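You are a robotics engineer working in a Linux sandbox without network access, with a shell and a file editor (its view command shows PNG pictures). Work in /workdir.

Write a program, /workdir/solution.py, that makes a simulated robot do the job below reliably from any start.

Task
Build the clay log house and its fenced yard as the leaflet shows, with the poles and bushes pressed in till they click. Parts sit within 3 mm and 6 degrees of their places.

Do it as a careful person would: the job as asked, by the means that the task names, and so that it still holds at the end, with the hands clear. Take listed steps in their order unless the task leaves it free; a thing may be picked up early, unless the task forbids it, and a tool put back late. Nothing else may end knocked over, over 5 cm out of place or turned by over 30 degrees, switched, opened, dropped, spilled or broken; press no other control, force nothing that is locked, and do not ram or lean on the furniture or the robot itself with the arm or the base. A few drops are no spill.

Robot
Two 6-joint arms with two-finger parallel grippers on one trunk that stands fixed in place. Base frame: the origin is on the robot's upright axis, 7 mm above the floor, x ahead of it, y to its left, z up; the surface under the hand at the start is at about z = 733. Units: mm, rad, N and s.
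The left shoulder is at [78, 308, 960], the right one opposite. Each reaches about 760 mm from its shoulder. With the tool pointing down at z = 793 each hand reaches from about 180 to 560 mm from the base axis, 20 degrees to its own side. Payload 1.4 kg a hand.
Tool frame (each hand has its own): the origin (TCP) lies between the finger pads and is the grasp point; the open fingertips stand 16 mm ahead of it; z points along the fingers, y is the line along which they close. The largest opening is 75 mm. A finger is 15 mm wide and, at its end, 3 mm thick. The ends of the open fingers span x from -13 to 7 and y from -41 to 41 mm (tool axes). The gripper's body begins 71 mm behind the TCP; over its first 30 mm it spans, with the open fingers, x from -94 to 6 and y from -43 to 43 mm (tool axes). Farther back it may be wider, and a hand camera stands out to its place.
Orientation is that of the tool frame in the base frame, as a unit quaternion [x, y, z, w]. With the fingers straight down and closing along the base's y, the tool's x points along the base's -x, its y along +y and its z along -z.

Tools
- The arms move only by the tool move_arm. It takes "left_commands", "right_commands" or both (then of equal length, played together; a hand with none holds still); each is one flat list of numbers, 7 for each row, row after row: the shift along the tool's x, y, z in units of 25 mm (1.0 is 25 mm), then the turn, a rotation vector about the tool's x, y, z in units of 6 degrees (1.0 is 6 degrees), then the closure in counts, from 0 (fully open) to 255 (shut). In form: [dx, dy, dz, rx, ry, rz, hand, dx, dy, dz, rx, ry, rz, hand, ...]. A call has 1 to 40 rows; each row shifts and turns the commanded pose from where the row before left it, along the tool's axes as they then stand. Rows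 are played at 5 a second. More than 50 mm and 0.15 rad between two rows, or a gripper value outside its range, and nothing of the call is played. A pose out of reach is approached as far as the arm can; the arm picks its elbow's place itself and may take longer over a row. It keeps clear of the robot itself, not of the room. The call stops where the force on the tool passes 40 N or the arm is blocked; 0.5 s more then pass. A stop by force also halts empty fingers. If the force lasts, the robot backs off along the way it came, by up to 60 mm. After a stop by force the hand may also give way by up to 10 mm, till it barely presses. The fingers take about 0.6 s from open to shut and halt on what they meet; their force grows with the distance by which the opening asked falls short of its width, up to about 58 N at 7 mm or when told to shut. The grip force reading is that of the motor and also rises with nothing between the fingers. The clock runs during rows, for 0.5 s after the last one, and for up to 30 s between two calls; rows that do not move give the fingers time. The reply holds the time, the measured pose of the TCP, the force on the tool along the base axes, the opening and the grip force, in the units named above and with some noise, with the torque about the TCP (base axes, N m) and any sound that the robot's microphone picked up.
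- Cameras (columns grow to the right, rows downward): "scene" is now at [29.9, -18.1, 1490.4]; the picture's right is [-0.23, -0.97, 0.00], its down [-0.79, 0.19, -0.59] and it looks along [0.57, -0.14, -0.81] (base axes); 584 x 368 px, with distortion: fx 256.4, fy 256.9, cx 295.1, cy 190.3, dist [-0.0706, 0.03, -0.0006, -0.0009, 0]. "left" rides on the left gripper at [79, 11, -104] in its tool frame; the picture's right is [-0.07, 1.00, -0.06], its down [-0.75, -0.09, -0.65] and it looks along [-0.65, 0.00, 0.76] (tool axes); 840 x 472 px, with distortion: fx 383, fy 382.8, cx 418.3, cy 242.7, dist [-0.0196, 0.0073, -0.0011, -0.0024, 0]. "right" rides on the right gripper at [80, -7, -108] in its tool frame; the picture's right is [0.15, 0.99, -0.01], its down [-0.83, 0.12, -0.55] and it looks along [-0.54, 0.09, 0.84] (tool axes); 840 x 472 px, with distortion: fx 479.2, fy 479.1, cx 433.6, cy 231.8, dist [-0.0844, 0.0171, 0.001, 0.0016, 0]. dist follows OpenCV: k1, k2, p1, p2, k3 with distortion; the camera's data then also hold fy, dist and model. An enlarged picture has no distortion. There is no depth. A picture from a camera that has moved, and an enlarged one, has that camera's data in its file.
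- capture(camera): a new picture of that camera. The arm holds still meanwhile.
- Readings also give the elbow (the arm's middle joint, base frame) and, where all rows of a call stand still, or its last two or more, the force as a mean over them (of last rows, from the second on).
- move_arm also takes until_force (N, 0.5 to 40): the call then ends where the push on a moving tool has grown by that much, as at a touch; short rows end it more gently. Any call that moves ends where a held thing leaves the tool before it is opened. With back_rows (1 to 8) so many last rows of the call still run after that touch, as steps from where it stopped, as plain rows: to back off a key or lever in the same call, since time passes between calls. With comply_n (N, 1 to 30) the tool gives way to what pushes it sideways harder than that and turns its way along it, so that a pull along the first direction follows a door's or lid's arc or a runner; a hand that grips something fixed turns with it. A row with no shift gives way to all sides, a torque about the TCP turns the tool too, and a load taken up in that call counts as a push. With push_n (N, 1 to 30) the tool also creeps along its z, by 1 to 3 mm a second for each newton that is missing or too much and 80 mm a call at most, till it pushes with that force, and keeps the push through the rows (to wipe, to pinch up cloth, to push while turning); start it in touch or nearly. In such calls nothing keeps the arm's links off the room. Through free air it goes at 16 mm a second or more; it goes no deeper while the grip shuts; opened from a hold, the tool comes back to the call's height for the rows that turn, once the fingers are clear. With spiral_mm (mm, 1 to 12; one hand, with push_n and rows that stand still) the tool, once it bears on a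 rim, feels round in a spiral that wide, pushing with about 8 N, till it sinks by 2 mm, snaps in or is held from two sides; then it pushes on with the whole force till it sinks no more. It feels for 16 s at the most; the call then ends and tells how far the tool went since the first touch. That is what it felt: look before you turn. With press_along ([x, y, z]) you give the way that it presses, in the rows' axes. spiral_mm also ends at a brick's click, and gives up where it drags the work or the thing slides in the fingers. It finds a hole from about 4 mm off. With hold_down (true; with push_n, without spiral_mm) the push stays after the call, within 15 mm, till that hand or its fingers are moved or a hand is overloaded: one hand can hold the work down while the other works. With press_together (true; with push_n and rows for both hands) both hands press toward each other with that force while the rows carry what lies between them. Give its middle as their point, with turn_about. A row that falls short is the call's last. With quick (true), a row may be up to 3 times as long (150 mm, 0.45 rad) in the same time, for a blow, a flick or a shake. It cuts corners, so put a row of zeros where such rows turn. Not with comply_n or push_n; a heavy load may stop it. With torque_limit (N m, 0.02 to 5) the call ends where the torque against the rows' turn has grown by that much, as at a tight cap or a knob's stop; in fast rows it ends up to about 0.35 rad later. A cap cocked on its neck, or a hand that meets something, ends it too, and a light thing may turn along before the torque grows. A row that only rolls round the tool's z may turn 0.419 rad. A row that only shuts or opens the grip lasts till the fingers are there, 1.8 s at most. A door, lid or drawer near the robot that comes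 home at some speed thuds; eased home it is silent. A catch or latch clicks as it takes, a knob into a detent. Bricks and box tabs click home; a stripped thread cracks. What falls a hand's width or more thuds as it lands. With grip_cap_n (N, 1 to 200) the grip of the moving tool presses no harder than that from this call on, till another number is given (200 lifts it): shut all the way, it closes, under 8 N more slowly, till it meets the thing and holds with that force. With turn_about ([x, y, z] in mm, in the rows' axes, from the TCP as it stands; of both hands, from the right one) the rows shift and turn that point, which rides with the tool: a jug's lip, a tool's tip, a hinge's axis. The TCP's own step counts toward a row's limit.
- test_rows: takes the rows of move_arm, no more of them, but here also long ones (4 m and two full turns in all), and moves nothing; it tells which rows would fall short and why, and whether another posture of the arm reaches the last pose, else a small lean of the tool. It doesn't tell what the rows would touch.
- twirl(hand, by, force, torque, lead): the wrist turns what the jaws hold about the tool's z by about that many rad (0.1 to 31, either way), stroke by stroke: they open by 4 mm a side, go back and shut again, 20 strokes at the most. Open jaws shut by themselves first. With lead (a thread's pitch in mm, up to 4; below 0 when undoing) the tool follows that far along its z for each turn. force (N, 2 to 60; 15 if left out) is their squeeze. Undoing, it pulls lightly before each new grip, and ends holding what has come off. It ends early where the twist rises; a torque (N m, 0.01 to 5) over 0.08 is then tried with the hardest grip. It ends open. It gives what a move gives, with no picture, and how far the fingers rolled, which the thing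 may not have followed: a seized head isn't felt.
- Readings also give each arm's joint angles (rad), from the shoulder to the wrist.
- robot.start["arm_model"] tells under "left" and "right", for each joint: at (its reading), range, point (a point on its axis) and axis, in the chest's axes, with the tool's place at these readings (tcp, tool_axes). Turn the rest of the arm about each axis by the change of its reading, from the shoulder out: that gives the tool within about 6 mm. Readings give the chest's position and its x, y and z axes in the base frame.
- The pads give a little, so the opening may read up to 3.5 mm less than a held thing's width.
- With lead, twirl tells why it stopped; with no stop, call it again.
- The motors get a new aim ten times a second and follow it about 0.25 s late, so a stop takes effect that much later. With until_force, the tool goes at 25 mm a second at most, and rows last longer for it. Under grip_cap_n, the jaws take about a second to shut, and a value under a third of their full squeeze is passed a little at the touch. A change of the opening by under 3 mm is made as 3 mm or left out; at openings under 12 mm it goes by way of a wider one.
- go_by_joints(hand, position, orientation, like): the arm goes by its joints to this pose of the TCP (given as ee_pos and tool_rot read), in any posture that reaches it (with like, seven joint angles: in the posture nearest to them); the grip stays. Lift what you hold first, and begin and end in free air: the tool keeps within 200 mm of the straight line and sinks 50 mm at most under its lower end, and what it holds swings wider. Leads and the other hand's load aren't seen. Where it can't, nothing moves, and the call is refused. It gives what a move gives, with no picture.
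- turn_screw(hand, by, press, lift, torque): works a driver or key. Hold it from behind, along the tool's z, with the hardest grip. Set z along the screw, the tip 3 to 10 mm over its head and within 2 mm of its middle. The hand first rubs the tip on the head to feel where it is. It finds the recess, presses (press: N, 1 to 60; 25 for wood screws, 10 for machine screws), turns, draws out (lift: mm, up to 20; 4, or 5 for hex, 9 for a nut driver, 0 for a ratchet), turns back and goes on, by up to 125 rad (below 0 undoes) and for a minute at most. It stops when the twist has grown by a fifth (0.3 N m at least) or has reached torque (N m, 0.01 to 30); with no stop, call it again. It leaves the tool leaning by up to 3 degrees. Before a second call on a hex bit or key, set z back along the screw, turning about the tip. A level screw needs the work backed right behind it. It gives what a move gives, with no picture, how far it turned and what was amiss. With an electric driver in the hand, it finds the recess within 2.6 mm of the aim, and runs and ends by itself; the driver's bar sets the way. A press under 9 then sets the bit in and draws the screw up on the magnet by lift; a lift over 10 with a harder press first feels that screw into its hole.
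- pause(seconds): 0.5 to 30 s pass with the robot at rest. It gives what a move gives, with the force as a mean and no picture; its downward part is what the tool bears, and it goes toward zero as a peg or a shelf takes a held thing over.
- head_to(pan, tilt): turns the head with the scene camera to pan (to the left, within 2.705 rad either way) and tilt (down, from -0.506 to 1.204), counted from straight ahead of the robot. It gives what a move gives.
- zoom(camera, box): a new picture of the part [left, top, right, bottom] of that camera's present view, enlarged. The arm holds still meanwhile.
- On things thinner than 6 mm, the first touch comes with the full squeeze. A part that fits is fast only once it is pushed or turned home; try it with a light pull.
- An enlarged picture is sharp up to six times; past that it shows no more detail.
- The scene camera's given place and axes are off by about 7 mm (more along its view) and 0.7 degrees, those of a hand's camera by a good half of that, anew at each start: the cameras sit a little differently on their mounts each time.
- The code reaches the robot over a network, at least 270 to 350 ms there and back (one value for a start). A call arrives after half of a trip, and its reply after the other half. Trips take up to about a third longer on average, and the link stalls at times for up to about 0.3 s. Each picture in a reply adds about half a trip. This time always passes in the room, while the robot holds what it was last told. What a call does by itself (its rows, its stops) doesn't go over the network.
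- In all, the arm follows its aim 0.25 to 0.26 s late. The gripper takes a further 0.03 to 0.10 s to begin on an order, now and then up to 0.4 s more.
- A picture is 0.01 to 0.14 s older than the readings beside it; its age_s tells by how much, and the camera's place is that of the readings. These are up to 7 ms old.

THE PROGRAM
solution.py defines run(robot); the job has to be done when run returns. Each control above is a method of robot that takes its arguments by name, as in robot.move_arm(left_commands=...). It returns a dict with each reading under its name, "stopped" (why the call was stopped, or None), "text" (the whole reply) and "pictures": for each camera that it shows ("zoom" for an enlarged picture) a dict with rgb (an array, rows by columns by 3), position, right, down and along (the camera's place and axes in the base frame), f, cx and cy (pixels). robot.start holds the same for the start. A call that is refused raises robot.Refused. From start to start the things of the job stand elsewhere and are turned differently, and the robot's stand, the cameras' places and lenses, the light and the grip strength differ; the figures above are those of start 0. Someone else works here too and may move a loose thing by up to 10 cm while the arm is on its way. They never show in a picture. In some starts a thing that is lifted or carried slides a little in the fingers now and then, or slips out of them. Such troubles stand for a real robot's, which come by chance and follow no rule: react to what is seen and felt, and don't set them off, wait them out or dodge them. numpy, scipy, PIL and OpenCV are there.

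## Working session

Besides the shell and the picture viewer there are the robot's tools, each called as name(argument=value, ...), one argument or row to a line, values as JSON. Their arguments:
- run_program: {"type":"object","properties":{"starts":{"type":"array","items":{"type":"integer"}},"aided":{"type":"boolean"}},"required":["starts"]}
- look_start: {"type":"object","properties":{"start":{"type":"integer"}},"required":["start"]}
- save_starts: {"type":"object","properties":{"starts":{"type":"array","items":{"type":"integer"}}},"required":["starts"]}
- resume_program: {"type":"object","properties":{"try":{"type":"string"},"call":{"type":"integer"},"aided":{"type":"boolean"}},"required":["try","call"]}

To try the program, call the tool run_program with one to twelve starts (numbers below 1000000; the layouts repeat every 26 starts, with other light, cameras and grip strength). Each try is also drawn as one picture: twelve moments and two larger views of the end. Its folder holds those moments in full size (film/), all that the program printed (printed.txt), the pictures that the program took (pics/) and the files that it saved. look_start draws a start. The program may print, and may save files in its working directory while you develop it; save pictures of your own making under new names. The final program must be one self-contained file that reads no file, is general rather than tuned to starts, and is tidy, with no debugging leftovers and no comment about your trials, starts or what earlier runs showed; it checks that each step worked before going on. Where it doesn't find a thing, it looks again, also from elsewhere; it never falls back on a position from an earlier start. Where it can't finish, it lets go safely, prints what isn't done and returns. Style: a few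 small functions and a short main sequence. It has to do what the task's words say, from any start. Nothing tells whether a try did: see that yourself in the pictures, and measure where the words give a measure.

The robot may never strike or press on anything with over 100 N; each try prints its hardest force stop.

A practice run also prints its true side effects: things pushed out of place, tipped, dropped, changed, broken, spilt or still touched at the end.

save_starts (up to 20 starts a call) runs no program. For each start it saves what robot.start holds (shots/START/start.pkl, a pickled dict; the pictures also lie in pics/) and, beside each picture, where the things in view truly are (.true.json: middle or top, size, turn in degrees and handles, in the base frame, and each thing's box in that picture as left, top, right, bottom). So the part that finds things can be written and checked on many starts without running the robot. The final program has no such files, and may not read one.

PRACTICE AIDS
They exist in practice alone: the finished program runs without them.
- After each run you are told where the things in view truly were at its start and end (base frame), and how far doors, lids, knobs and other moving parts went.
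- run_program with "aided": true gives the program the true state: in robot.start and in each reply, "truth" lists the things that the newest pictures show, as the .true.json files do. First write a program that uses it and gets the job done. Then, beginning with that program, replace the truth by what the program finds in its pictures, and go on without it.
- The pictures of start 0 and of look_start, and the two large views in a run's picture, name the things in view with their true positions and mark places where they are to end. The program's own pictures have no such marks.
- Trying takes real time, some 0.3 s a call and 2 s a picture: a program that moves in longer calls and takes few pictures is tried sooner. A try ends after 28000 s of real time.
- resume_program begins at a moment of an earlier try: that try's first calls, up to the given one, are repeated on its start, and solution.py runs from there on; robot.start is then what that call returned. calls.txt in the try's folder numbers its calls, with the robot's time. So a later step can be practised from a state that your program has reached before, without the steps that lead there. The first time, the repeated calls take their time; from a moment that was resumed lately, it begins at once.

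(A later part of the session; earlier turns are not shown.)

```bash
cd /workdir && cat src/g_plans.py
```

```text
# ---------------------------------------------------------------- keeping clear

FACETS = unit(np.array([(x, y, z) for x, y, z in product((-3, 0, 3), (-3, 0, 3), (-4, 0, 4))
                        if 0 < np.count_nonzero((x, y, z)) < 3], float))


@lru_cache(None)
def extents(kind):
    return (np.vstack(pieces_of(kind, np.eye(4))) @ FACETS.T).max(0)


@lru_cache(None)
def hand_balls(opening):
    """Middles and radii of balls that fill the fingers, the gripper's body and the camera."""
    balls = [(-44, 0, -140, 45), (*CAMERA, 30), (35, 0, -125, 25), *product((-62, -26), (-32, 32), [-100], [36])]
    for z, side in product((14.5, 11, 7, 2, -4, -11, -19, -28, -38, -50), (-1, 1)):
        radius, back = np.interp(z, (-60, 16), (12.5, 1.5)), np.interp(z, (-60, -32, 16), (-94, -50, -6))
        balls += [(x, side * (opening / 2 + radius), z, radius) for x in np.linspace(back + radius, 7 - radius, 5)]
    return np.array(balls)


def arm_balls(arm, angles, *openings):
    balls, links = np.vstack([hand_balls(round(opening)) for opening in openings]), arm.links(angles)
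    limbs = np.linspace(links[:-1], links[1:], 5)[1:].reshape(-1, 3)
    return np.vstack([np.c_[apply(arm.forward(angles), balls[:, :3]), balls[:, 3]], np.insert(limbs, 3, 45, 1)])


def hand_pieces(tool, width):
    """The fingers and the gripper's body, for hiding in pictures."""
    finger = np.vstack([block((back, 7), (0, thick), (z,)) for back, thick, z in ((-7, 3, 16), (-50, 17, -32))])
    root = np.vstack([finger[4:], block((-94, 7), (0, 28), (-60, -75))])
    jaws = [(piece + (0, width / 2 + 0.5, 0)) * (1, side, 1) for piece in (finger, root) for side in (-1, 1)]
    return [apply(tool, piece) for piece in (*jaws, block((-94, 6), (-45, 45), (-71, -110)))]


def cut_off(piece, heights):
    """What of a convex piece lies over a plane, given its corners' heights over that."""
    over, under = heights > 0, heights <= 0
    shares = heights[over, None] / (heights[over, None] - heights[under])
    return np.vstack([piece[over], *piece[over, None] + shares[..., None] * (piece[under] - piece[over, None])])


def screens(thing, others, eye):
    """What of the other things may stand between a thing and an eye."""
    corners, eye, found = np.vstack(pieces_of(thing.kind, np.eye(4))), apply(inv(thing.pose), eye), []
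    for piece, axis in product(all_pieces(others), np.vstack([np.eye(3), -np.eye(3)])):
        level = (corners @ axis).max()
        heights = apply(inv(thing.pose), piece) @ axis - level
        if eye @ axis > level and heights.max() > 0:
            found.append(cut_off(piece, heights))
    return found


def gap_between(balls, others):
    return (norm(balls[:, None, :3] - others[:, :3], axis=2) - balls[:, 3:] - others[:, 3]).min(1)


class Obstacles:
    """Things, each wrapped in a few planes; they may be taken to give by some mm."""

    def __init__(self, things, left_out=None, give=0):
        self.planes = np.array([np.c_[FACETS, give - extents(thing.kind)] @ inv(thing.pose)
                                for thing in things if thing is not left_out])

    def gaps(self, points):
        return (self.planes @ np.insert(points, 3, 1, 1).T).max(1).min(0)

    def clearance(self, balls):
        """The least gap to any ball; the large ones have to keep farther off."""
        return (self.gaps(balls[:, :3]) - 1.25 * balls[:, 3]).min()

    def bear(self, part):
        """Whether a part touches something without being sunk in it."""
        return bool(self.gaps(np.vstack(part.pieces)).min() < 7 and (self.gaps(part.points + (0, 0, 4)) < -1).mean() < 0.3)


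# ---------------------------------------------------------------- choosing grips

GRIPS = {  # thickness, height of the fingertips, and their places along the part
    'lower side wall': (11, 18, (0, -15, 15)), 'window wall': (11, 10, (0, -15, 15)), 'gable': (11, 38, (0, -14, 14)),
    'plain end wall': (11, 19, (0, -20, 20)), 'doorway wall': (11, 19, (-21, 21)), 'door': (6, 11, (0,)),
    'short fence': (6.4, 9, (0,)), 'long fence': (6.4, 6, (-11, 11)), 'pole': (12, 36, (0,)), 'dowel': (4, 22, (0,)),
    'beam': (10, 1.5, (0, -10, 10)), 'roof half': (12, 49.5, (0, -10, 10)), 'bush': (22, 12, (0,))}
ALONG, UPWARD = turn('z', 90), turn('x', 90)
PINCHES = {  # more places for the fingers, to lift a part that has fallen over and to pass it on; they close along y
    'lower side wall': [(spot @ UPWARD, 36) for spot in pair(17, 0, 18)],
    'window wall': [(spot @ UPWARD, 27) for spot in pair(17, 0, 13.5)],
    **dict.fromkeys(('plain end wall', 'doorway wall'), [(spot @ UPWARD, 36) for spot in pair(24, 0, 18)]),
    'gable': [(shift(z=31) @ UPWARD, 62), *((spot, 11) for spot in pair(28, 0, 18))],
    'door': [(shift(z=-3) @ ALONG, 20), (shift(z=19) @ ALONG, 20), (shift(z=9) @ UPWARD, 34)],
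    'short fence': [(shift(z=12) @ ALONG, 47), *((spot @ UPWARD, 39) for spot in pair(19, 0, 11.5))],
    'long fence': [(spot @ UPWARD, width) for x, z, width in ((36, 11.5, 39), (12, 15.5, 24)) for spot in pair(x, 0, z)],
    'pole': [(shift(z=z), 12) for z in (9, 26)],
    'beam': [(spot, 10) for spot in pair(28, 0, 5)],
    'roof half': [(spot, width) for side in (-1, 1) for middle in [shift(0, side * 36, 21) @ turn('x', -side * 37)]
                  for spot, width in ((middle @ ALONG, 50), (middle @ UPWARD, 5))],
    'bush': [(BALL_MIDDLE @ turn('z', yaw), 22) for yaw in range(0, 180, 30)]}
ROUND, CLICKING, LYING = ('pole', 'bush', 'dowel'), ('pole', 'bush'), ('beam', 'roof half', 'bush')
PITCHES = (-30, -20, -10, 0, 10, 20, 30, 38, 46, 53)
DOOR_PITCHES = (10, 13, 16)  # at which the fingers fit between the dowels


class Grip:
    """The tool's pose in a part's frame, the width that it holds, and how much less sure it is than the best."""

    def __init__(self, pose, width, cost, spare=16):
        self.pose, self.width, self.opening, self.cost = pose, width, min(width + spare, 75), cost

    @cached_property
    def narrow(self):
        """The same with the fingers opened less, for tight places."""
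        return Grip(self.pose, self.width, self.cost + 5, 6)

    @cached_property
    def headroom(self):
        """How far the fingertips stay above the part's foot."""
        return apply(self.pose, block((-6, 7), (-self.width / 2 - 3, self.width / 2 + 3), [16]))[:, 2].min()


def fingers_at(spot, yaw, pitch, beyond=0):
    """The tool's pose when it comes from above at this yaw and pitch, with the fingertips so far beyond a spot."""
    return spot @ turn('z', yaw) @ turn('y', -pitch) @ DOWN @ shift(z=beyond - 16)


def backed(tool, distance):
    """The pose from which the fingers come to this one: from above if they slide in that way, or else from behind."""
    return shift(z=distance) @ tool if abs(tool[2, 1]) < 0.2 and tool[2, 2] < -0.5 else tool @ shift(z=-distance)


Hold = namedtuple('Hold', 'cost arm grip part pose')  # an arm with a grip on a part that is in this pose


@lru_cache(None)
def grips_for(kind):
    width, height, offsets = GRIPS[kind]
    if kind == 'bush':
        return [Grip(fingers_at(inv(ball_lying()) @ shift(z=height), yaw, pitch, 3.8) @ shift(x=-1.8), width, 0)
                for yaw in range(0, 360, 15) for pitch in PITCHES]
    grips = [Grip(fingers_at(turn('z', yaw) @ shift(offset, 0, height + abs(pitch) / 12), 0, pitch), width, rank)
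             for yaw in range(0, 360, 30 if kind in ROUND else 180)
             for pitch in (DOOR_PITCHES if kind == 'door' else PITCHES) for rank, offset in enumerate(offsets)]
    if kind == 'roof half':
        grips += [Grip(fingers_at(shift(0, y, 42 - 0.75 * abs(y)), yaw, pitch), 50, 8 + abs(y) / 10)
                  for y, yaw, pitch in product((-30, 0, 30), (-90, 90), PITCHES)]
    return grips


@lru_cache(None)
def any_grips(kind):
    """The grips and the pinches, wide and narrow."""
    pinches = [Grip(fingers_at(spot, yaw, pitch, 4.5 - 2.5 * abs(np.sin(np.radians(2 * pitch)))), width, 1)
               for (spot, width), yaw, pitch in product(PINCHES[kind], (0, 180), range(-180, 180, 15))]
    body = np.insert(marks(kind), 3, 2.5, 1)
    grips = grips_for(kind) + [grip for grip in pinches if gap_between(body, finger_balls(grip)).min() > 0]
    return grips + [grip.narrow for grip in grips]


@lru_cache(None)
def finger_balls(grip):
    """The room that a hand takes up on its way to a grip."""
    balls = hand_balls(round(grip.opening))
    return np.vstack([np.c_[apply(grip.pose @ shift(z=-back), balls[:, :3]), balls[:, 3]] for back in (0, 40)])


def turns_of(kind, pose):
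    """The poses that come to the same as this one."""
    return [pose @ turn('z', yaw) for yaw in range(0, 360, 30 if kind in ROUND else 360 if kind == 'roof half' else 180)]


def from_above(tool, leaning=22):
    return tool[2, 2] < -0.5 and abs(tool[2, 1]) < np.sin(np.radians(leaning))


def awkwardness(arm, kind, pose, grip, obstacles, leaning=22):
    """How hard it is to come down to a grip on a part in this pose; infinite where it cannot be done."""
    tool = pose @ grip.pose
    poses, (pitch, lean) = [tool, backed(tool, 50)], np.degrees(np.arcsin(-tool[2, :2].clip(-1, 1)))
    slack = arm.slack(tool) if from_above(tool, leaning) else -1
    cramped = 0
    if kind in CLICKING and np.isclose(pose[2, 2], 1):  # the command for a firm push lies nearer to the trunk
        slack, cramped = min(slack, apply(tool, CAMERA)[0] - 255), max(0, 5 - grip.headroom)
    if slack < 0 or cramped > 2 or arm.slack(poses[1]) < 0:
        return np.inf
    there, before = (arm.inverse(pose) for pose in poses)
    balls = np.vstack([arm_balls(arm, there, grip.width, grip.opening), arm_balls(arm, before, grip.opening)])
    clearance = obstacles.clearance(balls + (0, 0, 4, 0))
    if clearance < 1:
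        return np.inf
    return max(0, 25 - slack) / 5 + max(0, 5 - clearance) + cramped + ((pitch - 8) / 25) ** 2 + abs(lean) / 5


def cheapest_first(options):
    return sorted((option for option in options if option[0] < np.inf), key=lambda option: option[0])


def all_holds(arms, part, grips=grips_for):
    """Every arm with every grip; after repeated setbacks their costs are varied, so that others get their turn."""
    setbacks = max(0, arms[0].scene.setbacks - 1)
    lots = np.random.default_rng(setbacks)
    return [Hold(grip.cost + setbacks * lots.random(), arm, grip, part, part.pose) for arm in arms for grip in grips(part.kind)]


def carried(holds, poses, obstacles, leaning=22):
    """Those of the holds that also work with the part in one of these poses, the easiest first."""
    found = []
    for hold in holds:
        costs = [awkwardness(hold.arm, hold.part.kind, pose, hold.grip, obstacles, leaning) for pose in poses]
        found.append(hold._replace(cost=hold.cost + min(costs), pose=poses[np.argmin(costs)]))
    return cheapest_first(found)


def takings(arms, things, part, grips=grips_for, give=0):
    """The holds by which a part can be lifted from where it is; a lying one only seems to be sunk in the ground."""
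    obstacles, lowest = Obstacles(things, part, give), min(np.vstack(part.pieces), key=lambda point: point[2])
    sunk = np.clip(arms[0].scene.support(lowest) - lowest[2], 0, 7) * (part.pose[2, 2] < 0.5)
    if obstacles.gaps(np.vstack([part.points + (0, 0, height) for height in (16, 30, 45)])).min() < -3:
        return []
    return carried(all_holds(arms, part, grips), [shift(z=sunk) @ part.pose], obstacles, 22 if part.kind in ROUND else 50)


def moves(arms, things, parts, targets):
    """The ways to take one of the parts to one of the targets, the easiest first."""
    return cheapest_first(chain(*(carried(takings(arms, things, part), targets, Obstacles(things, part))
                                  for part in parts)))


MEETINGS = np.array([shift(x, y, 970) @ turn('z', yaw) @ turn('x', roll)
                     for roll, x, y, yaw in product((0, -35, 35), (430, 340), (0, -130, 130), range(0, 360, 15))])


@lru_cache(None)
def meeting_slacks(arm, grip):
    return np.array([min(arm.slack(tool), arm.slack(backed(tool, 50)), 40) if tool[2, 2] < 0.3 and tool[0, 2] > -0.5 else 0
                     for tool in MEETINGS @ grip.pose])


def meeting(holds, obstacles):
    """A pose of the part in which two hands can have these holds on it at once, or None."""
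    def apart(balls):
        return gap_between(*(some * (1, 1, 1, 1.2) for some in balls)).min() > 3

    if apart(finger_balls(hold.grip) for hold in holds):
        slacks = np.minimum(*(meeting_slacks(hold.arm, hold.grip) for hold in holds))
        for _, pose in best_first(zip(slacks[slacks > 15], MEETINGS[slacks > 15]))[:9:4]:
            balls = [np.vstack([arm_balls(arm, arm.inverse(backed(pose @ grip.pose, back)), opening)
                                for back, opening in ((0, grip.opening), (25, grip.opening), (50, 75))])
                     for _, arm, grip, *_ in holds]
            if apart(balls) and obstacles.clearance(np.vstack(balls)) > 10:
                return pose
    return None


def passings(holds, onward, obstacles):
    """Ways to pass a part from one of the holds to an onward one, the easiest first; that one has the meeting's pose."""
    for hold, other in sorted(product(holds, onward), key=lambda two: two[0].cost + two[1].cost):
        giving = hold._replace(grip=hold.grip.narrow)
        if hold.arm is not other.arm and (pose := meeting((giving, other), obstacles)) is not None:
            yield hold, other._replace(pose=pose)


def way_across(arms, holds, seats, obstacles):
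    """The first passing from hand to hand on a way from one of the holds to a seat, or None. A bush is too small."""
    if not holds or holds[0].part.kind == 'bush':
        return None
    onward = carried(all_holds(arms, holds[0].part), seats, obstacles)
    for passing in passings(holds, onward, obstacles):
        return passing
    between = [hold for hold in all_holds(arms, holds[0].part, any_grips) if hold.grip.cost < 5 and onward]
    return next((two for two in passings(holds[:12], between, obstacles) if any(passings(two[1:], onward, obstacles))), None)


# ---------------------------------------------------------------- choosing places

def footprint(things, ways=((0, 0),), margin=0):
    """The ground that things cover at these shifts and between them."""
    corners = np.vstack(all_pieces(things))[:, :2].astype(np.float32)
    offsets = np.array(ways)[:, None] + margin * FACETS[:, :2]
    return cv2.convexHull((cv2.convexHull(corners) + offsets.reshape(-1, 2)).reshape(-1, 2).astype(np.float32))


def overlap(ground, other, before=None):
    """Whether two pieces of ground overlap, or do so more than the first did before."""
    return cv2.intersectConvexConvex(ground, other)[0] > 150 + (before is not None and cv2.intersectConvexConvex(before, other)[0])


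def resting_places(scene, part, lanes, attitude=None):
    """Poses, each with a cost, in which a part lies free on the table or the yard rack, outside these lanes."""
    def corners(ground):
        return scene.plan.project(np.insert(ground[:, 0], 2, scene.height, 1)).round().astype(np.int32)

    free, found = (scene.table > scene.paper).astype(np.uint8), []
    others = [other for other in [scene.lawn, scene.racks[0], *scene.parts] if other is not part]
    for ground in [*lanes, *(footprint([other]) for other in others)]:
        cv2.fillConvexPoly(free, corners(ground), 0)
    cv2.polylines(free, [corners(footprint(scene.racks[1:]))], True, 0, 3)
    room = cv2.distanceTransform(free, cv2.DIST_L2, 3)
    spots = np.array(list(product(range(240, 600, 15), range(-600, 601, 15), [scene.height])))
    if attitude is None:
        attitude = ball_lying() if part.kind == 'bush' else np.eye(4)
    for yaw in range(0, 360, 30):
        rest = turn('z', yaw) @ attitude
        rooms = sample(room, scene.plan.project(spots[:, None] + apply(rest, marks(part.kind)) * (1, 1, 0))).min(1)
        costs = (45 - rooms).clip(0) / 8 + norm(spots - part.pose[:3, 3], axis=1) / 150
        found += [(cost, shift(*spot[:2], scene.support(spot)) @ rest) for cost, spot in zip(costs[rooms > 12], spots[rooms > 12])]
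    return cheapest_first(found)


def way_to_rest(holds, places, obstacles, onward=None):
    """The easiest way to lay a part down at one of the places, or None; from there one of the onward holds has to work."""
    best, holds = [], [hold for hold in holds if places and from_above(places[0][1] @ hold.grip.pose)]
    for cost, pose in places:
        if best and cost + holds[0].cost > best[0].cost - 3:
            break
        near = [[hold for hold in group if 170 < norm((pose[:3, 3] - hold.arm.shoulder)[:2]) < 520][:40]
                for group in (holds, onward or [])]
        there = carried(near[0], [pose], obstacles)[:1] if near[1] or not onward else []
        further = carried(near[1], [pose], obstacles) if there and onward else []
        if there and (further or not onward):
            cost += further[0].cost - onward[0].cost if onward else 0
            best = cheapest_first([*best, there[0]._replace(cost=there[0].cost + cost)])
    return best[0] if best else None


def overreach(arm, kind, pose, ways):
    """By how many mm a part is too far off for an arm, roughly, at each of these shifts."""
    sight = pose[:2, 3] + ways - arm.shoulder[:2]
    lengthwise = 0.7 if kind in ROUND else (unit(sight) @ pose[:2, 0]) ** 2
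    return norm(sight, axis=1) - 480 - 75 * lengthwise


def nearer(arms, thing):
    return min(arms, key=lambda arm: norm(thing.pose[:3, 3] - arm.shoulder))


def handy(scene, arm, kind, poses, others, limit):
    """Whether an arm holds a part with ease in one of these poses."""
    obstacles = Obstacles(scene.fixtures + others)
    return any(grip.cost + awkwardness(arm, kind, pose, grip, obstacles) < limit * 15 / scene.margin
               for grip in grips_for(kind) for pose in poses)


def lawn_ways(scene, arms):
    """Shifts of the lawn, the best first, each with its cost: the arms should reach the places of their parts."""
    ways = np.vstack([(0, 0), list(product(range(310, 450, 10), range(-140, 180, 10))) - scene.lawn.pose[:2, 3]])
    excess, house, fine = [np.full(len(ways), -scene.margin)], scene.house, True
    for kind, place in list(chain(*STEPS))[len(scene.built):]:
        pose = scene.lawn.pose @ place
        source = next((part for part in scene.parts if part.kind == kind == 'bush'), scene.racks[kind not in WALLS])
        excess += [overreach(nearer(arms, source), kind, pose, ways), 255 - pose[0, 3] - ways[:, 0]]
        fine = fine and handy(scene, nearer(arms, source), kind, turns_of(kind, pose), house, 1.5)
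        house.append(Thing(kind, pose))
    return rated_ways(ways, np.max(excess, 0) + scene.margin, fine)


def rack_ways(scene, arms, rack):
    """Shifts of a rack, the best first, each with its cost: its parts should come within reach."""
    ways, arm, parts = np.array(list(product(range(-200, 41, 10), range(-120, 121, 10)))), nearer(arms, rack), scene.riders(rack)
    points = apply(rack.pose @ shift(z=-RACK_TOP), marks('wall rack')) + np.insert(ways, 2, 0, 1)[:, None]
    overhang = (sample(1 - scene.table, scene.plan.project(points), 1) + (points[..., 0] < 215)).sum(1)
    swept = np.array([scene.paper_in(footprint([rack], [(0, 0), way])) for way in ways])
    ways = ways[(overhang <= overhang[~ways.any(1)]) & (swept < swept.min() + 800)]
    excess = [overreach(arm, part.kind, part.pose, ways) + scene.margin - 30 for part in parts]
    fine = all(handy(scene, arm, part.kind, [part.pose], [rack], 4) for part in parts)
    return rated_ways(ways, 2 * np.max([np.zeros(len(ways)), *excess], 0), fine)


def rated_ways(ways, excess, fine):
    """A board that is fine where it lies may stay at no cost; very short ways are left out."""
    lengths = norm(ways, axis=1)
    costs = np.where(lengths > 0, excess + lengths / 20 + 8, excess * (not fine))
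    return sorted((cost, tuple(way)) for cost, way in zip(costs, ways) if not 0 < norm(way) < 20)


def arrangement(scene, arms):
    """The shifts that bring the lawn and the racks within reach, in an order in which they do not meet."""
    def swept(board, *ways):
        return cv2.convexHull(np.vstack([grounds[board] + np.float32(way) for way in ways]))

    lawn, best, least = scene.lawn, [], np.inf
    grounds = {board: footprint([board]) for board in (lawn, *scene.racks)}
    options = {rack: rack_ways(scene, arms, rack) for rack in scene.racks}
    for total, way in lawn_ways(scene, arms):
        if total >= least:
            break
        moves = [(lawn, way)]
        for rack in scene.racks:
            for (cost, own), first in product(options[rack], (False, True)):
                beyond = own + 15 * unit(np.array(own))
                if not (any(way) and overlap(swept(lawn, 15 * unit(np.array(way)), way), swept(rack, own if first else (0, 0)))
                        or any(own) and overlap(swept(rack, beyond - own, beyond), swept(lawn, (0, 0) if first else way))):
                    moves.insert(0 if first else len(moves), (rack, own))
                    total += cost
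                    break
        if len(moves) == 3 and total < least:
            best, least = moves, total
    return [(board, np.array(way)) for board, way in best if any(way)]
```

```bash
cd /workdir && cat src/h_hands.py
```

```text
# ---------------------------------------------------------------- moving about, looking and taking

LOW_VIEWS = [*product((260, 320, 400, 480), (25, 35, 50))]  # the camera's distance and dip
HIGH_VIEWS = [*product((220, 280), (45, 60, 75)), (340, 35), (420, 35)]


class Hand(Arm):
    """An arm at work in the scene."""

    def __init__(self, robot, name):
        super().__init__(robot, name)
        self.scene = self.other = self.load = self.grip = None
        self.error = np.eye(4)  # takes the arm's poses to where its camera finds them, beside the lawn

    @property
    def tool(self):
        return self.error @ self.pose

    @property
    def held(self):
        return Thing(self.load.kind, self.tool @ self.load.pose)

    @property
    def true_grip(self):
        return Grip(inv(self.load.pose), self.grip.width, 0)

    @property
    def hold(self):
        slid = norm(untwist(self.load.pose @ self.grip.pose)) > 7
        return Hold(0, self, self.true_grip if slid else Grip(self.grip.pose, self.grip.width, 0), self.held, None)

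    def holding(self, pose):
        """The arm's pose that brings the load to this one."""
        return inv(self.error) @ pose @ inv(self.load.pose)

    def bulk(self):
        """The larger balls that fill the arm."""
        balls = arm_balls(self, self.angles, self.width)
        return balls[balls[:, 3] > 7]

    def room(self, angles, obstacles, others):
        """How far the arm and its load would stay from things and from the other arm."""
        balls = arm_balls(self, angles, self.width)
        apart = gap_between(balls[balls[:, 3] > 7], others).min()
        if self.load:
            balls = np.vstack([balls, np.insert(apply(self.forward(angles), self.load.points), 3, 0, 1)])
        return min(obstacles.clearance(balls), apart / 2.5 - 5, 4 * self.camera_room(angles) + 10)

    def detours(self, goal):
        """Lists of poses by way of which the tool may go to a goal, the plainest and lowest first."""
        out, back = [[end] * int(self.slack(end) > 0) for end in (self.pose, goal) @ shift(z=-70)]
        for between in [], [self.parked], out + back, [*out, self.parked, *back]:
            for level in self.scene.height + np.array([0, 120, 170, 230, 300, 380]):
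                up, over = [[shift(z=level - end[2, 3]) @ end] * int(end[2, 3] < level - 15) for end in (self.pose, goal)]
                yield up + between + over
        for end, way in product((self.pose, goal), FACETS):
            if self.slack(aside := shift(*90 * way) @ end) > 0:
                yield [aside]

    def route(self, goal):
        """The stops on the lowest clear way to a pose, or None."""
        obstacles, others, routes = Obstacles(self.scene.things), self.other.bulk(), []
        if self.slack(goal) < -25 or self.room(self.inverse(goal), obstacles, others) < -10:
            DBG('REFUSED', self.slack(goal), self.room(self.inverse(goal), obstacles, others))
            return None
        for detour in self.detours(goal):
            stops = np.clip([self.inverse(pose) for pose in (self.pose, *detour, goal)], JOINT_LOW + 0.06, JOINT_HIGH - 0.06)
            path = np.linspace(stops[:-1], stops[1:], 14, axis=1).reshape(-1, 6)
            rooms = np.array([self.room(angles, obstacles, others) for angles in path])
            ends = [rooms[k] - 3 + 60 * norm(path - path[k], axis=1) for k in (0, -1)]
            lack = max(0, (np.min(ends, 0).clip(max=25) - rooms).max())
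            if lack == 0 or rooms.min() > min(0, rooms[0] - 3):
                routes.append((lack + bool(self.load) * max(self.forward(stop)[2, 3] for stop in stops) / 25, stops[1:]))
            if lack == 0:
                break
        return cheapest_first(routes)[0][1] if routes else None

    def travel(self, *goals):
        """Goes to the first of these poses to which there is a way."""
        for goal in goals:
            stops = [] if norm(difference(goal, self.pose)) < 12 else self.route(goal)
            if stops is not None:
                for angles in stops:
                    self.jump(angles)
                return
        raise Stuck(f'the {self.name} arm finds no clear way')

    def park(self):
        self.travel(self.parked)

    def give_way(self):
        if not self.load:
            self.park()

    def viewpoints(self, thing, earlier, stands):
        """Poses from which the camera sees a thing well, and from another side than these earlier cameras."""
        points, middle, options = thing.points, thing.middle, []
        others = np.vstack([self.other.bulk() - (0, 0, depth, 0) for depth in (0, 50)])
        obstacles, blinds = Obstacles(self.scene.things), Obstacles(self.scene.things, thing)
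        fingers = arm_balls(self.other, self.other.angles, self.other.width)
        for (distance, dip), bearing in product(stands, range(-180, 180, 15)):
            pose = self.gazing(middle, distance, bearing, dip)
            if self.slack(pose) > 0 and self.room(self.inverse(pose), obstacles, others) > 25:
                eye = apply(pose, self.mount[:3, 3])
                sights = (points[:, None] + unit(eye - middle) * np.arange(12, distance, 14)[:, None]).reshape(-1, 3)
                gaps = gap_between(np.insert(sights, 3, 3, 1), fingers[fingers[:, 3] > 4])
                free = (np.minimum(blinds.gaps(sights), gaps).reshape(len(points), -1) > 0).all(1)
                alike = np.cos(np.radians([heading(middle - camera[:3, 3]) - bearing for camera in earlier]))
                options.append((5 * free.mean() - (3 + 0.7 * alike) @ alike ** 4 - distance / 200 - dip / 60
                                - 0.3 * norm(self.inverse(pose) - self.angles), pose))
        return [pose for _, pose in best_first(options)[:8]]

    def face(self, thing, earlier, stands):
        """Goes to a good viewpoint, or as near to one as it can."""
        with suppress(Stuck):
            self.travel(*self.viewpoints(thing, earlier, stands))

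    def picture(self, points):
        """A picture that takes in these points."""
        whole = View(None, self.lens, self.pose @ self.mount)
        pixels = whole.project(points).clip(0, 2 * self.lens[:2, 2])
        middle = whole.pose[:3, 3] + 200 * whole.ray((pixels.min(0) + pixels.max(0)) / 2)
        return self.look(middle, (np.ptp(pixels, axis=0) / (3.5, 2) + 1).max() / whole.scale(middle))

    def screened(self, view, thing, left_out=None):
        """The picture with the hands and whatever stands before a thing marked."""
        others = [other for other in self.scene.house[1:] + self.scene.parts if other not in (thing, left_out)]
        view.hide(screens(thing, others + self.scene.fixtures[1:2], view.pose[:3, 3])
                  + hand_pieces(view.pose @ inv(self.mount), self.width)
                  + hand_pieces(self.other.tool, self.other.width))
        return view

    def close_up(self, part, margin=25):
        return self.screened(self.picture(np.vstack(part.points[:, None] + margin * FACETS)), part)

    def lawn_view(self, thing):
        """A picture of a thing over the lawn, with the camera located by the lawn; None if that fails."""
        lawn = self.scene.lawn
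        view = self.picture(np.vstack([*thing.pieces, *lawn.pieces]))
        seen = lawn.seen_in(view)
        DBG(' lawn', self.name, None if seen is None else difference(seen, lawn.pose))
        if seen is None:
            return None
        if norm(difference(seen, lawn.pose)) > 12:
            self.scene.move(lawn, seen)
            raise Lost('the lawn has moved')
        self.error = lawn.pose @ inv(seen)
        view.pose = self.error @ view.pose
        return view

    def examine(self, part, grip):
        """Finds a part's exact pose from two sides, and stays before it."""
        least = 0.2 if part.kind in ('roof half', 'bush') or part is self.scene.latest else 0.36
        before, self.scene.latest = backed(part.pose @ grip.pose, 50), part
        self.other.give_way()
        self.face(part, [before @ self.mount], HIGH_VIEWS)
        views = [self.close_up(part)]
        self.travel(before)
        views.append(self.close_up(part))
        spread = np.sqrt(np.square([(6, 6, 2.5), (4, 4, 5)]) @ part.pose[:3, :3] ** 2).ravel()
        options = [located(views, Thing(part.kind, pose), spread, self.scene.support(part.middle))
                   for pose in ([part.pose] if self.other.load else either_way(part.kind, [part.pose]))]
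        score, found = max(options, key=lambda option: option[0] + 0.04 * (option is options[0]))
        if score < least * 0.93 ** self.scene.setbacks or doubles(found, self.scene.house):
            raise Lost(f'the {part.kind} is not where it was')
        part.pose = found.pose
        if part.kind == 'door' and not self.other.load:
            part.pose = knob_up(face_on(views, part.pose), part.pose)

    def seek(self, part):
        """Looks for a part that may have come to lie in any way, under or near its last place; tells if it is found."""
        drop, obstacles = part.middle[2] - self.scene.support(part.middle), Obstacles(self.scene.things, part)
        fallen, views = Thing(part.kind, shift(z=min(20 - drop, 0)) @ part.pose), []
        straight = [shift(z=-depth) @ part.pose for depth in np.arange(0, drop + 1, 20)]
        self.other.give_way()
        for _ in range(3):
            self.face(fallen, [view.pose for view in views], HIGH_VIEWS[3:])
            views.append(self.scene.balanced(self.close_up(fallen, 80)))
            options = [(0, None)]
            for view in views:
                view.hide(all_pieces(thing for thing in self.scene.house[1:] + self.scene.parts if thing is not part))
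            for pose in either_way(part.kind, straight + tumbled(views[-2:], fallen)) if views[1:] else []:
                guess = Thing(part.kind, pose)
                score, found = located([self.screened(view, guess, part) for view in views[-2:]], guess,
                                       (5, 5, 5, 8, 8, 8), self.scene.support(guess.middle))
                options += [(score * likelihood(found), found)] * obstacles.bear(found)
            score, found = best_first(options)[0]
            if views[1:]: SOUGHT(self, views[-2:], part, fallen, score, found)
            if score > 0.28:
                part.pose = levelled(found)
                return True
        return False

    def lower(self, tool, opening):
        """Brings the fingers to a pose."""
        self.other.give_way()
        self.travel(backed(tool, 50))
        self.opening = opening
        self.slide(backed(tool, 28), 8)
        self.settle(backed(tool, 28), (2, 2, 2 - 4 * min(tool[2, 2], 0), 2, 2, 2))
        self.slide(tool, 10)
        self.settle(tool, 1.5)

    def lift(self, goal):
        """Draws straight back to a pose, as far as the arm reaches."""
        with suppress(Stuck):
            self.slide(goal, 10)

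    def grasp(self, thing, grip):
        self.lower(thing.pose @ grip.pose, grip.opening)
        self.set_jaws(0)
        DBG('gripped', difference(self.pose, thing.pose @ grip.pose), self.width)
        if not -3 < self.width - grip.width < 3:
            thing.misses += self.width < 2
            raise Lost(f'the fingers miss the {thing.kind}')

    def take(self, part, grip, giver=None):
        self.grasp(part, grip)
        slip = untwist(inv(self.pose) @ part.pose @ grip.pose) * (1, 0, 1, 0, 1, 0)
        self.load, self.grip, self.error = Thing(part.kind, twist(slip) @ inv(grip.pose)), grip, np.eye(4)
        self.scene.parts.remove(part)
        if giver:
            giver.let_go()
            giver.park()
        else:
            self.lift(shift(z=60) @ self.pose)

    def lay_down(self, pose):
        self.error = np.eye(4)
        self.travel(self.holding(shift(z=50) @ pose))
        self.slide(self.holding(shift(z=10) @ pose), 10)
        self.settle(self.holding(shift(z=8) @ pose), (3, 3, 4, 2, 2, 3))
        self.slide(self.holding(pose), 4, (0, 0, -3))
        self.scene.latest = self.held
        self.scene.parts.append(self.scene.latest)
        self.let_go()

    def let_go(self):
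        self.load = None
        self.set_jaws(self.width + 14)
        self.lift(backed(self.pose, 50))
        self.set_jaws(75)


def likelihood(part):
    """A part most often comes to rest level, and seldom upside down."""
    return 1 + 0.12 * (abs(part.pose[2, :3]).max() > 0.98) - 0.35 * (part.pose[2, 2] < -0.9 and part.kind != 'bush')


def levelled(part):
    """A part's pose; a round one that lies on its side is turned about its axis till its y is level."""
    return part.pose @ turn('z', heading(-part.pose[2]) if part.kind in ROUND and part.pose[2, 2] < 0.95 else 0)


def crossing(sights, pose, middle, spread):
    """Where the middle of a part is, near a pose, by its poses in several views."""
    weight, pull = np.diag(1 / np.square(spread)), np.zeros(3)
    for view, sight in sights:
        ray = unit(apply(sight, middle) - view.pose[:3, 3]) @ pose[:3, :3]
        across = np.eye(3) - np.outer(ray, ray)
        weight, pull = weight + across, pull + across @ (apply(inv(pose) @ sight, middle) - middle)
    return shift(*apply(pose, middle + np.linalg.solve(weight, pull)) - apply(sight, middle)) @ sight


def tumbled(views, part):
    """Likely poses of a part that lies in any way, some way off."""
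    kind, middle, options = part.kind, marks(part.kind).mean(0), []
    if kind == 'bush':
        spots = [view.ground(view.pose[:3, 3] + view.ray(heart), part.middle[2]) for view in views
                 for heart in rose_hearts(view, part.middle, 150) if not sample(view.cover, [heart])]
        return distinct([((norm(spots - spot, axis=1) < 18).sum(), shift(*spot) @ inv(BALL_MIDDLE)) for spot in spots], 6)
    rolls = [0] if kind in ('pole', 'beam') else range(0, 360 if kind == 'roof half' else 181, 18)
    flat, leaning = attitudes(kind, FALLEN[kind], 5), attitudes(kind, product(range(-90, 91, 18), rolls), 10)
    poses = [shift(*part.middle - apply(rest, middle)) @ rest for rest in flat + leaning]
    for found in zip(*(sweep(view, kind, poses, 90, 2.5) for view in views)):
        scores, sights = zip(*found)
        pose = crossing(zip(views, sights), sights[0], middle, (40, 40, 40))
        misses = [norm(view.project(apply(pose, middle)) - view.project(apply(sight, middle))) / view.scale(part.middle)
                  for view, sight in zip(views, sights)]
        options.append((np.mean(scores) / (1 + (max(misses) / 8) ** 2), pose))
    return distinct(options[:len(flat)], 8) + distinct(options[len(flat):], 10)


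def located(views, part, spread, floor):
    """A part's pose from close pictures, with its score; it is known to about this spread along its own axes."""
    if part.kind != 'bush':
        return by_outline(views, part, spread, floor)
    sights = [bush_in(view, part.pose, spread[0]) for view in views]
    score, pose = best_first((min(2 * score, 0.6), pose) for score, pose in reversed(sights))[0]
    LOCATED(views, part, spread, floor, Thing('bush', pose), score, sights)
    return (score, Thing('bush', pose)) if score or len(views) == 1 else upturned_bush(views, (pose @ BALL_MIDDLE)[:3, 3])


def upturned_bush(views, middle):
    """A bush near a point that shows its peg and but few of its roses, with its score."""
    rests = [shift(*middle - (0, 0, 12)) @ turn('z', yaw) @ ball_lying(tilt)
             for yaw in range(0, 360, 15) for tilt in range(85, 180, 13)]
    scores = np.sum([[score for score, _ in sweep(view, 'upturned bush', rests, 16, 1)] for view in views], 0)
    score, found = by_outline(views, Thing('upturned bush', rests[scores.argmax()]), (6, 6, 6, 8, 8, 1), 0)
    hearts = sum(len(rose_hearts(view, found.middle, 15)) for view in views)
    return min(score, 0.35) * (hearts > 1), Thing('bush', found.pose)


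def by_outline(views, part, spread, floor):
    middle, spread = shift(*marks(part.kind).mean(0)), np.array(spread)
    foot = min(floor + 1 - part.pose[2, 3], middle[2, 3]) if part.pose[2, 2] > 0.9 else WHOLE
    axis = np.eye(6)[3 + spread[3:].argmax()] * spread
    turned = [part.pose @ middle @ twist(share * axis) @ inv(middle) for share in np.linspace(-2, 2, 7)]
    sights = [search(view, part.kind, turned, 16, 1, foot)[0][1] for view in views]
    guesses = [part.pose] + [crossing(chosen, part.pose, middle[:3, 3], spread[:3])
                             for chosen in [*zip(zip(views, sights)), zip(views, sights)]]
    options = [rated(views, part.kind, guess, spread / 2, foot, 0.3) for guess in guesses]
    odd = [norm(untwist(inv(part.pose) @ found.pose) / spread) for _, found in options]
    score, found = best_first((score / (1 + (off / 8) ** 2), found) for (score, found), off in zip(options, odd))[0]
    LOCATED(views, part, spread, floor, found, score, options)
    return score, found
```

```bash
cd /workdir && cat src/f_survey.py
```

```text
# ---------------------------------------------------------------- what lies on the table

def colour_doubt(view, thing, foot):
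    """How far the colours within a thing's outline are from what they should be."""
    def area(pieces):
        return view.mask([apply(thing.pose, np.maximum(piece, (-np.inf, -np.inf, foot))) for piece in pieces])

    covered, doubts = view.cover.copy(), []
    for stuff, pieces in reversed(SHAPES[thing.kind].items()):
        colours = view.colours[cv2.erode(area(pieces), np.ones((3, 3))) > covered]
        covered |= area(pieces)
        if len(colours) < 60 * view.scale(thing.pose[:3, 3]) ** 2:
            continue
        tone, (greenest, reddest) = np.median(colours, 0), np.percentile(colours[:, 0], (3, 97))
        beside = TONES[stuff][0] if view.grass is None else (tone - view.grass)[::2]
        doubts.append(norm(beside - np.clip(beside, *TONES[stuff])))
        if stuff == 'roses' or thing.kind == 'window wall':
            doubts.append(max(0, 0.6 - (reddest - greenest)))
        elif stuff == 'clay':
            doubts.append(max(0, (norm(colours - tone, axis=1) > 0.25).mean() - 0.08, tone[0] - greenest - 0.45))
        if thing.kind == 'doorway wall':
            gap = view.colours[area(logs(-11, 11, 0, 1, 2)) > cv2.dilate(covered, np.ones((3, 3)))]
            doubts.append(0.5 * max(0, (norm(gap - tone, axis=1) < 0.2).sum() / (len(gap) + 10) - 0.4))
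    return sum(doubts or [0.3])


def verge_doubt(views, pose):
    """How far a roof half lacks the moss on its ridge and on the verge at its x, where that should show best."""
    def redness(view, pieces):
        values = view.colours[view.mask([apply(pose, piece) for piece in pieces]) > view.cover][:, 0]
        return values.mean() if len(values) else np.nan

    (ridge, *verges), contrasts = roof_moss(), [-1]
    for view in views:
        eye = unit(apply(inv(pose), view.pose[:3, 3]))
        shown = [verge for verge in verges if eye @ (0, 0.6 * np.sign(verge[0, 1]), 0.8) > 0.25]
        bare, mossy = ([verge * (-1, 1, 1) for verge in shown], shown) if shown else (roof_slopes(), [ridge])
        contrasts.append(redness(view, bare) - redness(view, mossy))
    return max(0, 0.1 - np.nanmax(contrasts))


def facing(view, pose):
    """How squarely a camera looks at a part's face."""
    return abs(unit(apply(inv(pose), view.pose[:3, 3]))[1])


def face_on(views, pose):
    return max(views, key=lambda view: facing(view, pose))


def knob_up(view, pose):
    """A door's pose, turned end for end if its yellow knob shows below its middle."""
    def shine(pose):
        face = 3 * np.sign(apply(inv(pose), view.pose[:3, 3])[1])
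        _, green, blue = view.rgb[view.mask([apply(pose, block((-4, 4), [face], (11, 17)))]) > view.cover].T + 10.0
        return np.percentile(green - blue, 97) / np.median(green) if len(green) > 20 else 0

    turned = pose @ shift(z=18) @ turn('y', 180)
    return turned if facing(view, pose) > 0.4 and shine(turned) > max(shine(pose) + 0.3, 0.9) else pose


def rated(views, kind, guess, spread, foot=WHOLE, trust=0):
    """How well a part suits the pictures near a guess, and the part as fitted; in wrong colours it keeps the share trust."""
    score, pose = fit(views, kind, guess, spread, foot)
    thing = Thing(kind, pose)
    doubt = colour_doubt(face_on(views, pose), thing, foot) + (verge_doubt(views, pose) if kind == 'roof half' else 0)
    return score * (trust + (1 - trust) / (1 + (doubt / 0.15) ** 2)), thing


def table_colour(plan):
    """The colour round the boards, and how far each pixel is from them."""
    away = cv2.distanceTransform(1 - plan.cover, cv2.DIST_L2, 3)
    return np.median(plan.colours[abs(away - 40) < 30], 0), away


def paper_and_cloth(plan):
    """Marks what is as white as the leaflet, or blue, with the print between."""
    far, hues = plan.rgb[:230, 400:1200, 2], plan.colours[..., :2]
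    white = np.median(hues[:230, 400:1200][far >= np.percentile(far, 85)], 0)
    tints, wood = hues - white, table_colour(plan)[0][:2] - white
    pale = (tints[..., 0] < 0.06) & (tints[..., 1] > -0.1) & (tints @ wood < 0.4 * wood @ wood) & (plan.cover == 0)
    pale = cv2.morphologyEx(pale.astype(np.uint8), cv2.MORPH_OPEN, np.ones((7, 7)))
    return cv2.dilate(cv2.morphologyEx(pale, cv2.MORPH_CLOSE, np.ones((81, 81))), np.ones((9, 9)))


def table_top(plan):
    """Marks the table, as far as it has the colour that it has round the boards."""
    wood, away = table_colour(plan)
    alike = (norm(blur(plan.colours, 3) - wood, axis=2) < 0.09) & (away < 280)
    alike = cv2.morphologyEx(alike.astype(np.uint8), cv2.MORPH_OPEN, np.ones((15, 15))) | (away < 30)
    labels = cv2.connectedComponents(alike)[1]
    corners = cv2.convexHull(np.argwhere(labels == np.median(labels[away == 0]))[:, ::-1].astype(np.int32))
    return cv2.fillConvexPoly(np.zeros_like(plan.cover), corners, 1)


def find_room_wall(plan, height):
    """The wall that rises at the table's left edge."""
    ahead, across = np.mgrid[-200:200:8, 370:800:2]
    best = (0.04, 800, 0)
    for slope in np.arange(-0.4, 0.4, 0.008):
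        points = np.dstack([500 + ahead, np.minimum(across + slope * ahead, 795), np.full(ahead.shape, height)])
        strips = sample(plan.colours, plan.project(points))
        steps = np.percentile(norm(strips[:, 3:] - strips[:, :-3], axis=2), 20, axis=0)
        best = max(best, (steps.max(), across[0, steps.argmax() + 1], slope))
    return Thing('room wall', shift(500, best[1], height) @ turn('z', heading((1, best[2]))))


def find_rack(plan, kind, height):
    turns = range(0, 180 if kind == 'wall rack' else 360, 2)
    rough = search(plan, kind, [shift(480, 0, height) @ turn('z', yaw) for yaw in turns], 700, 3)[0][1]
    poses = [rough @ turn('z', flip + yaw / 2) for flip in (0, 180) for yaw in range(-4, 5)]
    return Thing(kind, search(plan, kind, poses, 8)[0][1])


def rims(plan, racks):
    """Marks the edges of the racks and of the slots, which look like those of a part."""
    areas = [plan.mask([piece]) for piece in racks[0].pieces + racks[1].pieces[:1]]
    return np.max([cv2.morphologyEx(area, cv2.MORPH_GRADIENT, np.ones((6, 6))) for area in areas], 0)


def rack_near(view, rack):
    """A rack's pose, not far from where it is thought to be, or None."""
    score, pose = search(view, rack.kind, [rack.pose @ turn('z', yaw / 2) for yaw in range(-50, 51)], 50)[0]
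    DBG(' rack', score, difference(pose, rack.pose))
    return pose if score > 0.3 else None


def seated(plan, kind, seat, foot):
    """How well a part of this kind fills a seat in a rack, and that part. A wall may slide along its slot and lean."""
    def astray(pose):
        return abs((inv(seat) @ pose)[1, 3]) / 50

    play, spread = (16, (4, 1, 0.5, 4, 0.5, 1)) if kind in WALLS else (2, (1, 1, 0.5, 1, 1, 1))
    sights = sweep(plan, kind, [seat @ turn('x', spread[3] * lean) for lean in range(-4, 5)], play, 1.5, foot)
    score, part = rated([plan], kind, max(sights, key=lambda sight: sight[0] - astray(sight[1]))[1], spread, foot)
    return score * (1 - astray(part.pose)), part


def find_seated(plan, racks, wanted, known, least):
    """Those of the wanted parts that stand in the racks beside the known ones, with at least this score."""
    options, found = [seated(plan, kind, rack.pose @ seat, RACK_TOP + 1 - seat[2, 3])
                      for rack in racks for kinds, seat in SEATS[rack.kind] for kind in set(kinds) & set(wanted)], []
    for score, part in best_first(options):
        free = all(norm((part.middle - other.middle)[:2]) > (35 if other in found else 17) for other in found + known)
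        if score > least and free and [other.kind for other in found].count(part.kind) < wanted.count(part.kind):
            found.append(part)
            DBG(' seated', part.kind, score, np.degrees(np.arccos(min(1, part.pose[2, 2]))))
    return found


def distinct(options, count):
    """The poses of the best few options that are unlike one another."""
    kept = []
    for _, pose in best_first(options):
        if len(kept) < count and all(norm(difference(pose, other)) > 22 for other in kept):
            kept.append(pose)
    return kept


def either_way(kind, poses):
    """The poses, and those with nearly the same outline: a roof half turned round, a lying fence or pole end for end."""
    if kind == 'roof half':
        return poses + [pose @ turn('z', 180) for pose in poses]
    reversal = shift(z=marks(kind)[:, 2].max()) @ DOWN
    return poses + [pose @ reversal for pose in poses if kind in ('short fence', 'long fence', 'pole') and pose[2, 2] < 0.7]


def find_loose(plan, kind, rests, height):
    """The likeliest place where a part of this kind lies about in one of these poses, with its score."""
    found = []
    for x, y in product(range(250, 740, 160), range(-560, 700, 160)):
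        found += search(plan, kind, [shift(x, y, height + 6) @ rest for rest in rests], 85, 2)[:2]
    return best_first(rated([plan], kind, pose, (5, 5, 6, 4, 4, 5)) for pose in either_way(kind, distinct(found, 10)))[0]


def doubles(part, things):
    """Whether a find is but one of these things, found once more."""
    return any(thing.kind == part.kind and norm(thing.middle - part.middle) < 17 for thing in things)


class Scene:
    """What is known of the table: the lawn with what is built on it, the racks and the parts that still wait."""

    def __init__(self, head, hands, lawn):
        self.head, self.hands, self.lawn = head, hands, lawn
        self.height = lawn.pose[2, 3] - LAWN_THICKNESS
        self.built, self.racks, self.parts, self.table = [], [], [], 0
        self.latest, self.phantoms = None, []  # the part last dealt with; finds that a closer look has disproved
        self.setbacks, self.margin = 0, 15  # in the present step; by how many mm things should lie within reach
        self.fixtures = [Thing('table', shift(z=self.height)), Thing('trunk', np.eye(4)), Thing('neck', np.eye(4))]

    @property
    def house(self):
        dowels = [('dowel', shift(*foot)) for foot in DOWELS]
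        return [self.lawn] + [Thing(kind, self.lawn.pose @ place) for kind, place in dowels + self.built]

    @property
    def things(self):
        return self.fixtures + self.house + self.racks + self.parts

    @property
    def missing(self):
        known = [kind for kind, _ in self.built] + [part.kind for part in self.parts]
        known += [hand.load.kind for hand in self.hands if hand.load]
        return list((Counter(KIT) - Counter(known)).elements())

    def support(self, points, inset=0):
        """The height of the table or the board under each point; a board counts from so many mm within its edge."""
        rises = [thickness * (abs(apply(inv(board.pose), points))[..., :2] + inset < HALVES[board.kind]).all(-1)
                 for board, thickness in zip([self.lawn, *self.racks], (LAWN_THICKNESS, RACK_TOP, RACK_TOP))]
        return self.height + np.max(rises, 0)

    def paper_in(self, ground):
        """How many square mm of paper or cloth lie on a piece of ground."""
        return cv2.countNonZero(self.plan.mask([np.insert(ground[:, 0], 2, self.height, 1)]) & self.paper)

    def riders(self, board):
        return [part for part in self.parts if (abs(apply(inv(board.pose), part.middle))[:2] < HALVES[board.kind]).all()]

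    def move(self, board, pose):
        """Notes that a board has gone to another place, with what is on it."""
        change = shift(z=(board.pose - pose)[2, 3]) @ upright(pose) @ inv(board.pose)
        for thing in [*self.riders(board), board]:
            thing.pose = change @ thing.pose

    def track(self, board):
        """Looks where a board is now."""
        for times in (4.5, 3):
            view = self.head.look(board.pose[:3, 3], times)
            view.hide(all_pieces(self.house + self.fixtures[1:2]))
            seen = board.seen_in(view) if board is self.lawn else rack_near(view, board)
            if seen is not None:
                return self.move(board, seen)
        raise Lost(f'the {board.kind} is not in sight')

    def survey(self, kept=()):
        """Finds the boards anew, and the parts except these."""
        self.track(self.lawn)
        self.racks, self.parts = [], list(kept)
        self.read(self.head.plan(self.height))
        SURVEYED(self)

    def read(self, plan):
        self.fixtures[3:] = self.fixtures[3:] or [find_room_wall(plan, self.height)]
        for kind in SEATS:
            plan.hide(all_pieces(self.house + self.racks))
            self.racks.append(find_rack(plan, kind, self.height))
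        plan.hide(all_pieces(self.house + self.racks))
        self.plan, self.paper = plan, paper_and_cloth(plan)
        self.table = self.table | table_top(plan)
        plan.grass = np.median(plan.colours[plan.mask(self.lawn.pieces) > plan.mask(all_pieces(self.house[1:]))], 0)
        self.gather(plan, ['roof half'], self.paper, False)
        self.parts += find_seated(plan, self.racks, self.missing, self.parts, 0.25)
        self.gather(plan, STANDING, self.paper, False)
        self.gather(plan, FALLEN, self.paper, True)
        self.parts += find_seated(plan, self.racks, self.missing, self.parts, 0.08)

    def balanced(self, view):
        """The picture with the lawn's colour, which is carried over from the plan by what both show."""
        points = np.array(list(product(range(200, 750, 6), range(-700, 700, 6), [self.height])))
        own, model = [sample(some.colours, some.project(points)) for some in (view, self.plan)]
        view.grass = self.plan.grass + np.median((own - model)[sample(view.rgb, view.project(points)).any(1)], 0)
        return view

    def gather(self, plan, kinds, ignored, fallen):
        """Looks for the missing parts of these kinds anywhere in a plan, standing or fallen over."""
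        for kind in kinds:
            rests = attitudes(kind, FALLEN[kind], 6) if fallen else [turn('z', yaw) for yaw in STANDING[kind]]
            while True:
                plan.hide(all_pieces(self.house[fallen:] + self.parts + self.phantoms + self.fixtures[1:2]))
                plan.cover |= ignored | rims(plan, self.racks)
                if kind not in self.missing:
                    break
                score, part = find_loose(plan, kind, rests, self.height)
                DBG(' loose', kind, fallen, score, part.middle)
                if score < (0.5 if kind in WALLS and not fallen else 0.17):
                    break
                if kind == 'bush':
                    part.pose = shift(*(part.pose @ BALL_MIDDLE)[:3, 3] - (0, 0, 12)) @ ball_lying()
                self.bed(plan, part)
                (self.phantoms if doubles(part, self.house + self.parts) else self.parts).append(part)

    def bed(self, plan, part):
        """Moves a part along the line of sight onto the table, and then onto any board that is in its way there."""
        for inset in (np.inf, 4):
            points = np.vstack(part.pieces)
            rise = (self.support(points, inset) - points[:, 2]).max()
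            part.pose[:3, 3] = plan.ground(part.pose[:3, 3], part.pose[2, 3] + rise)
```

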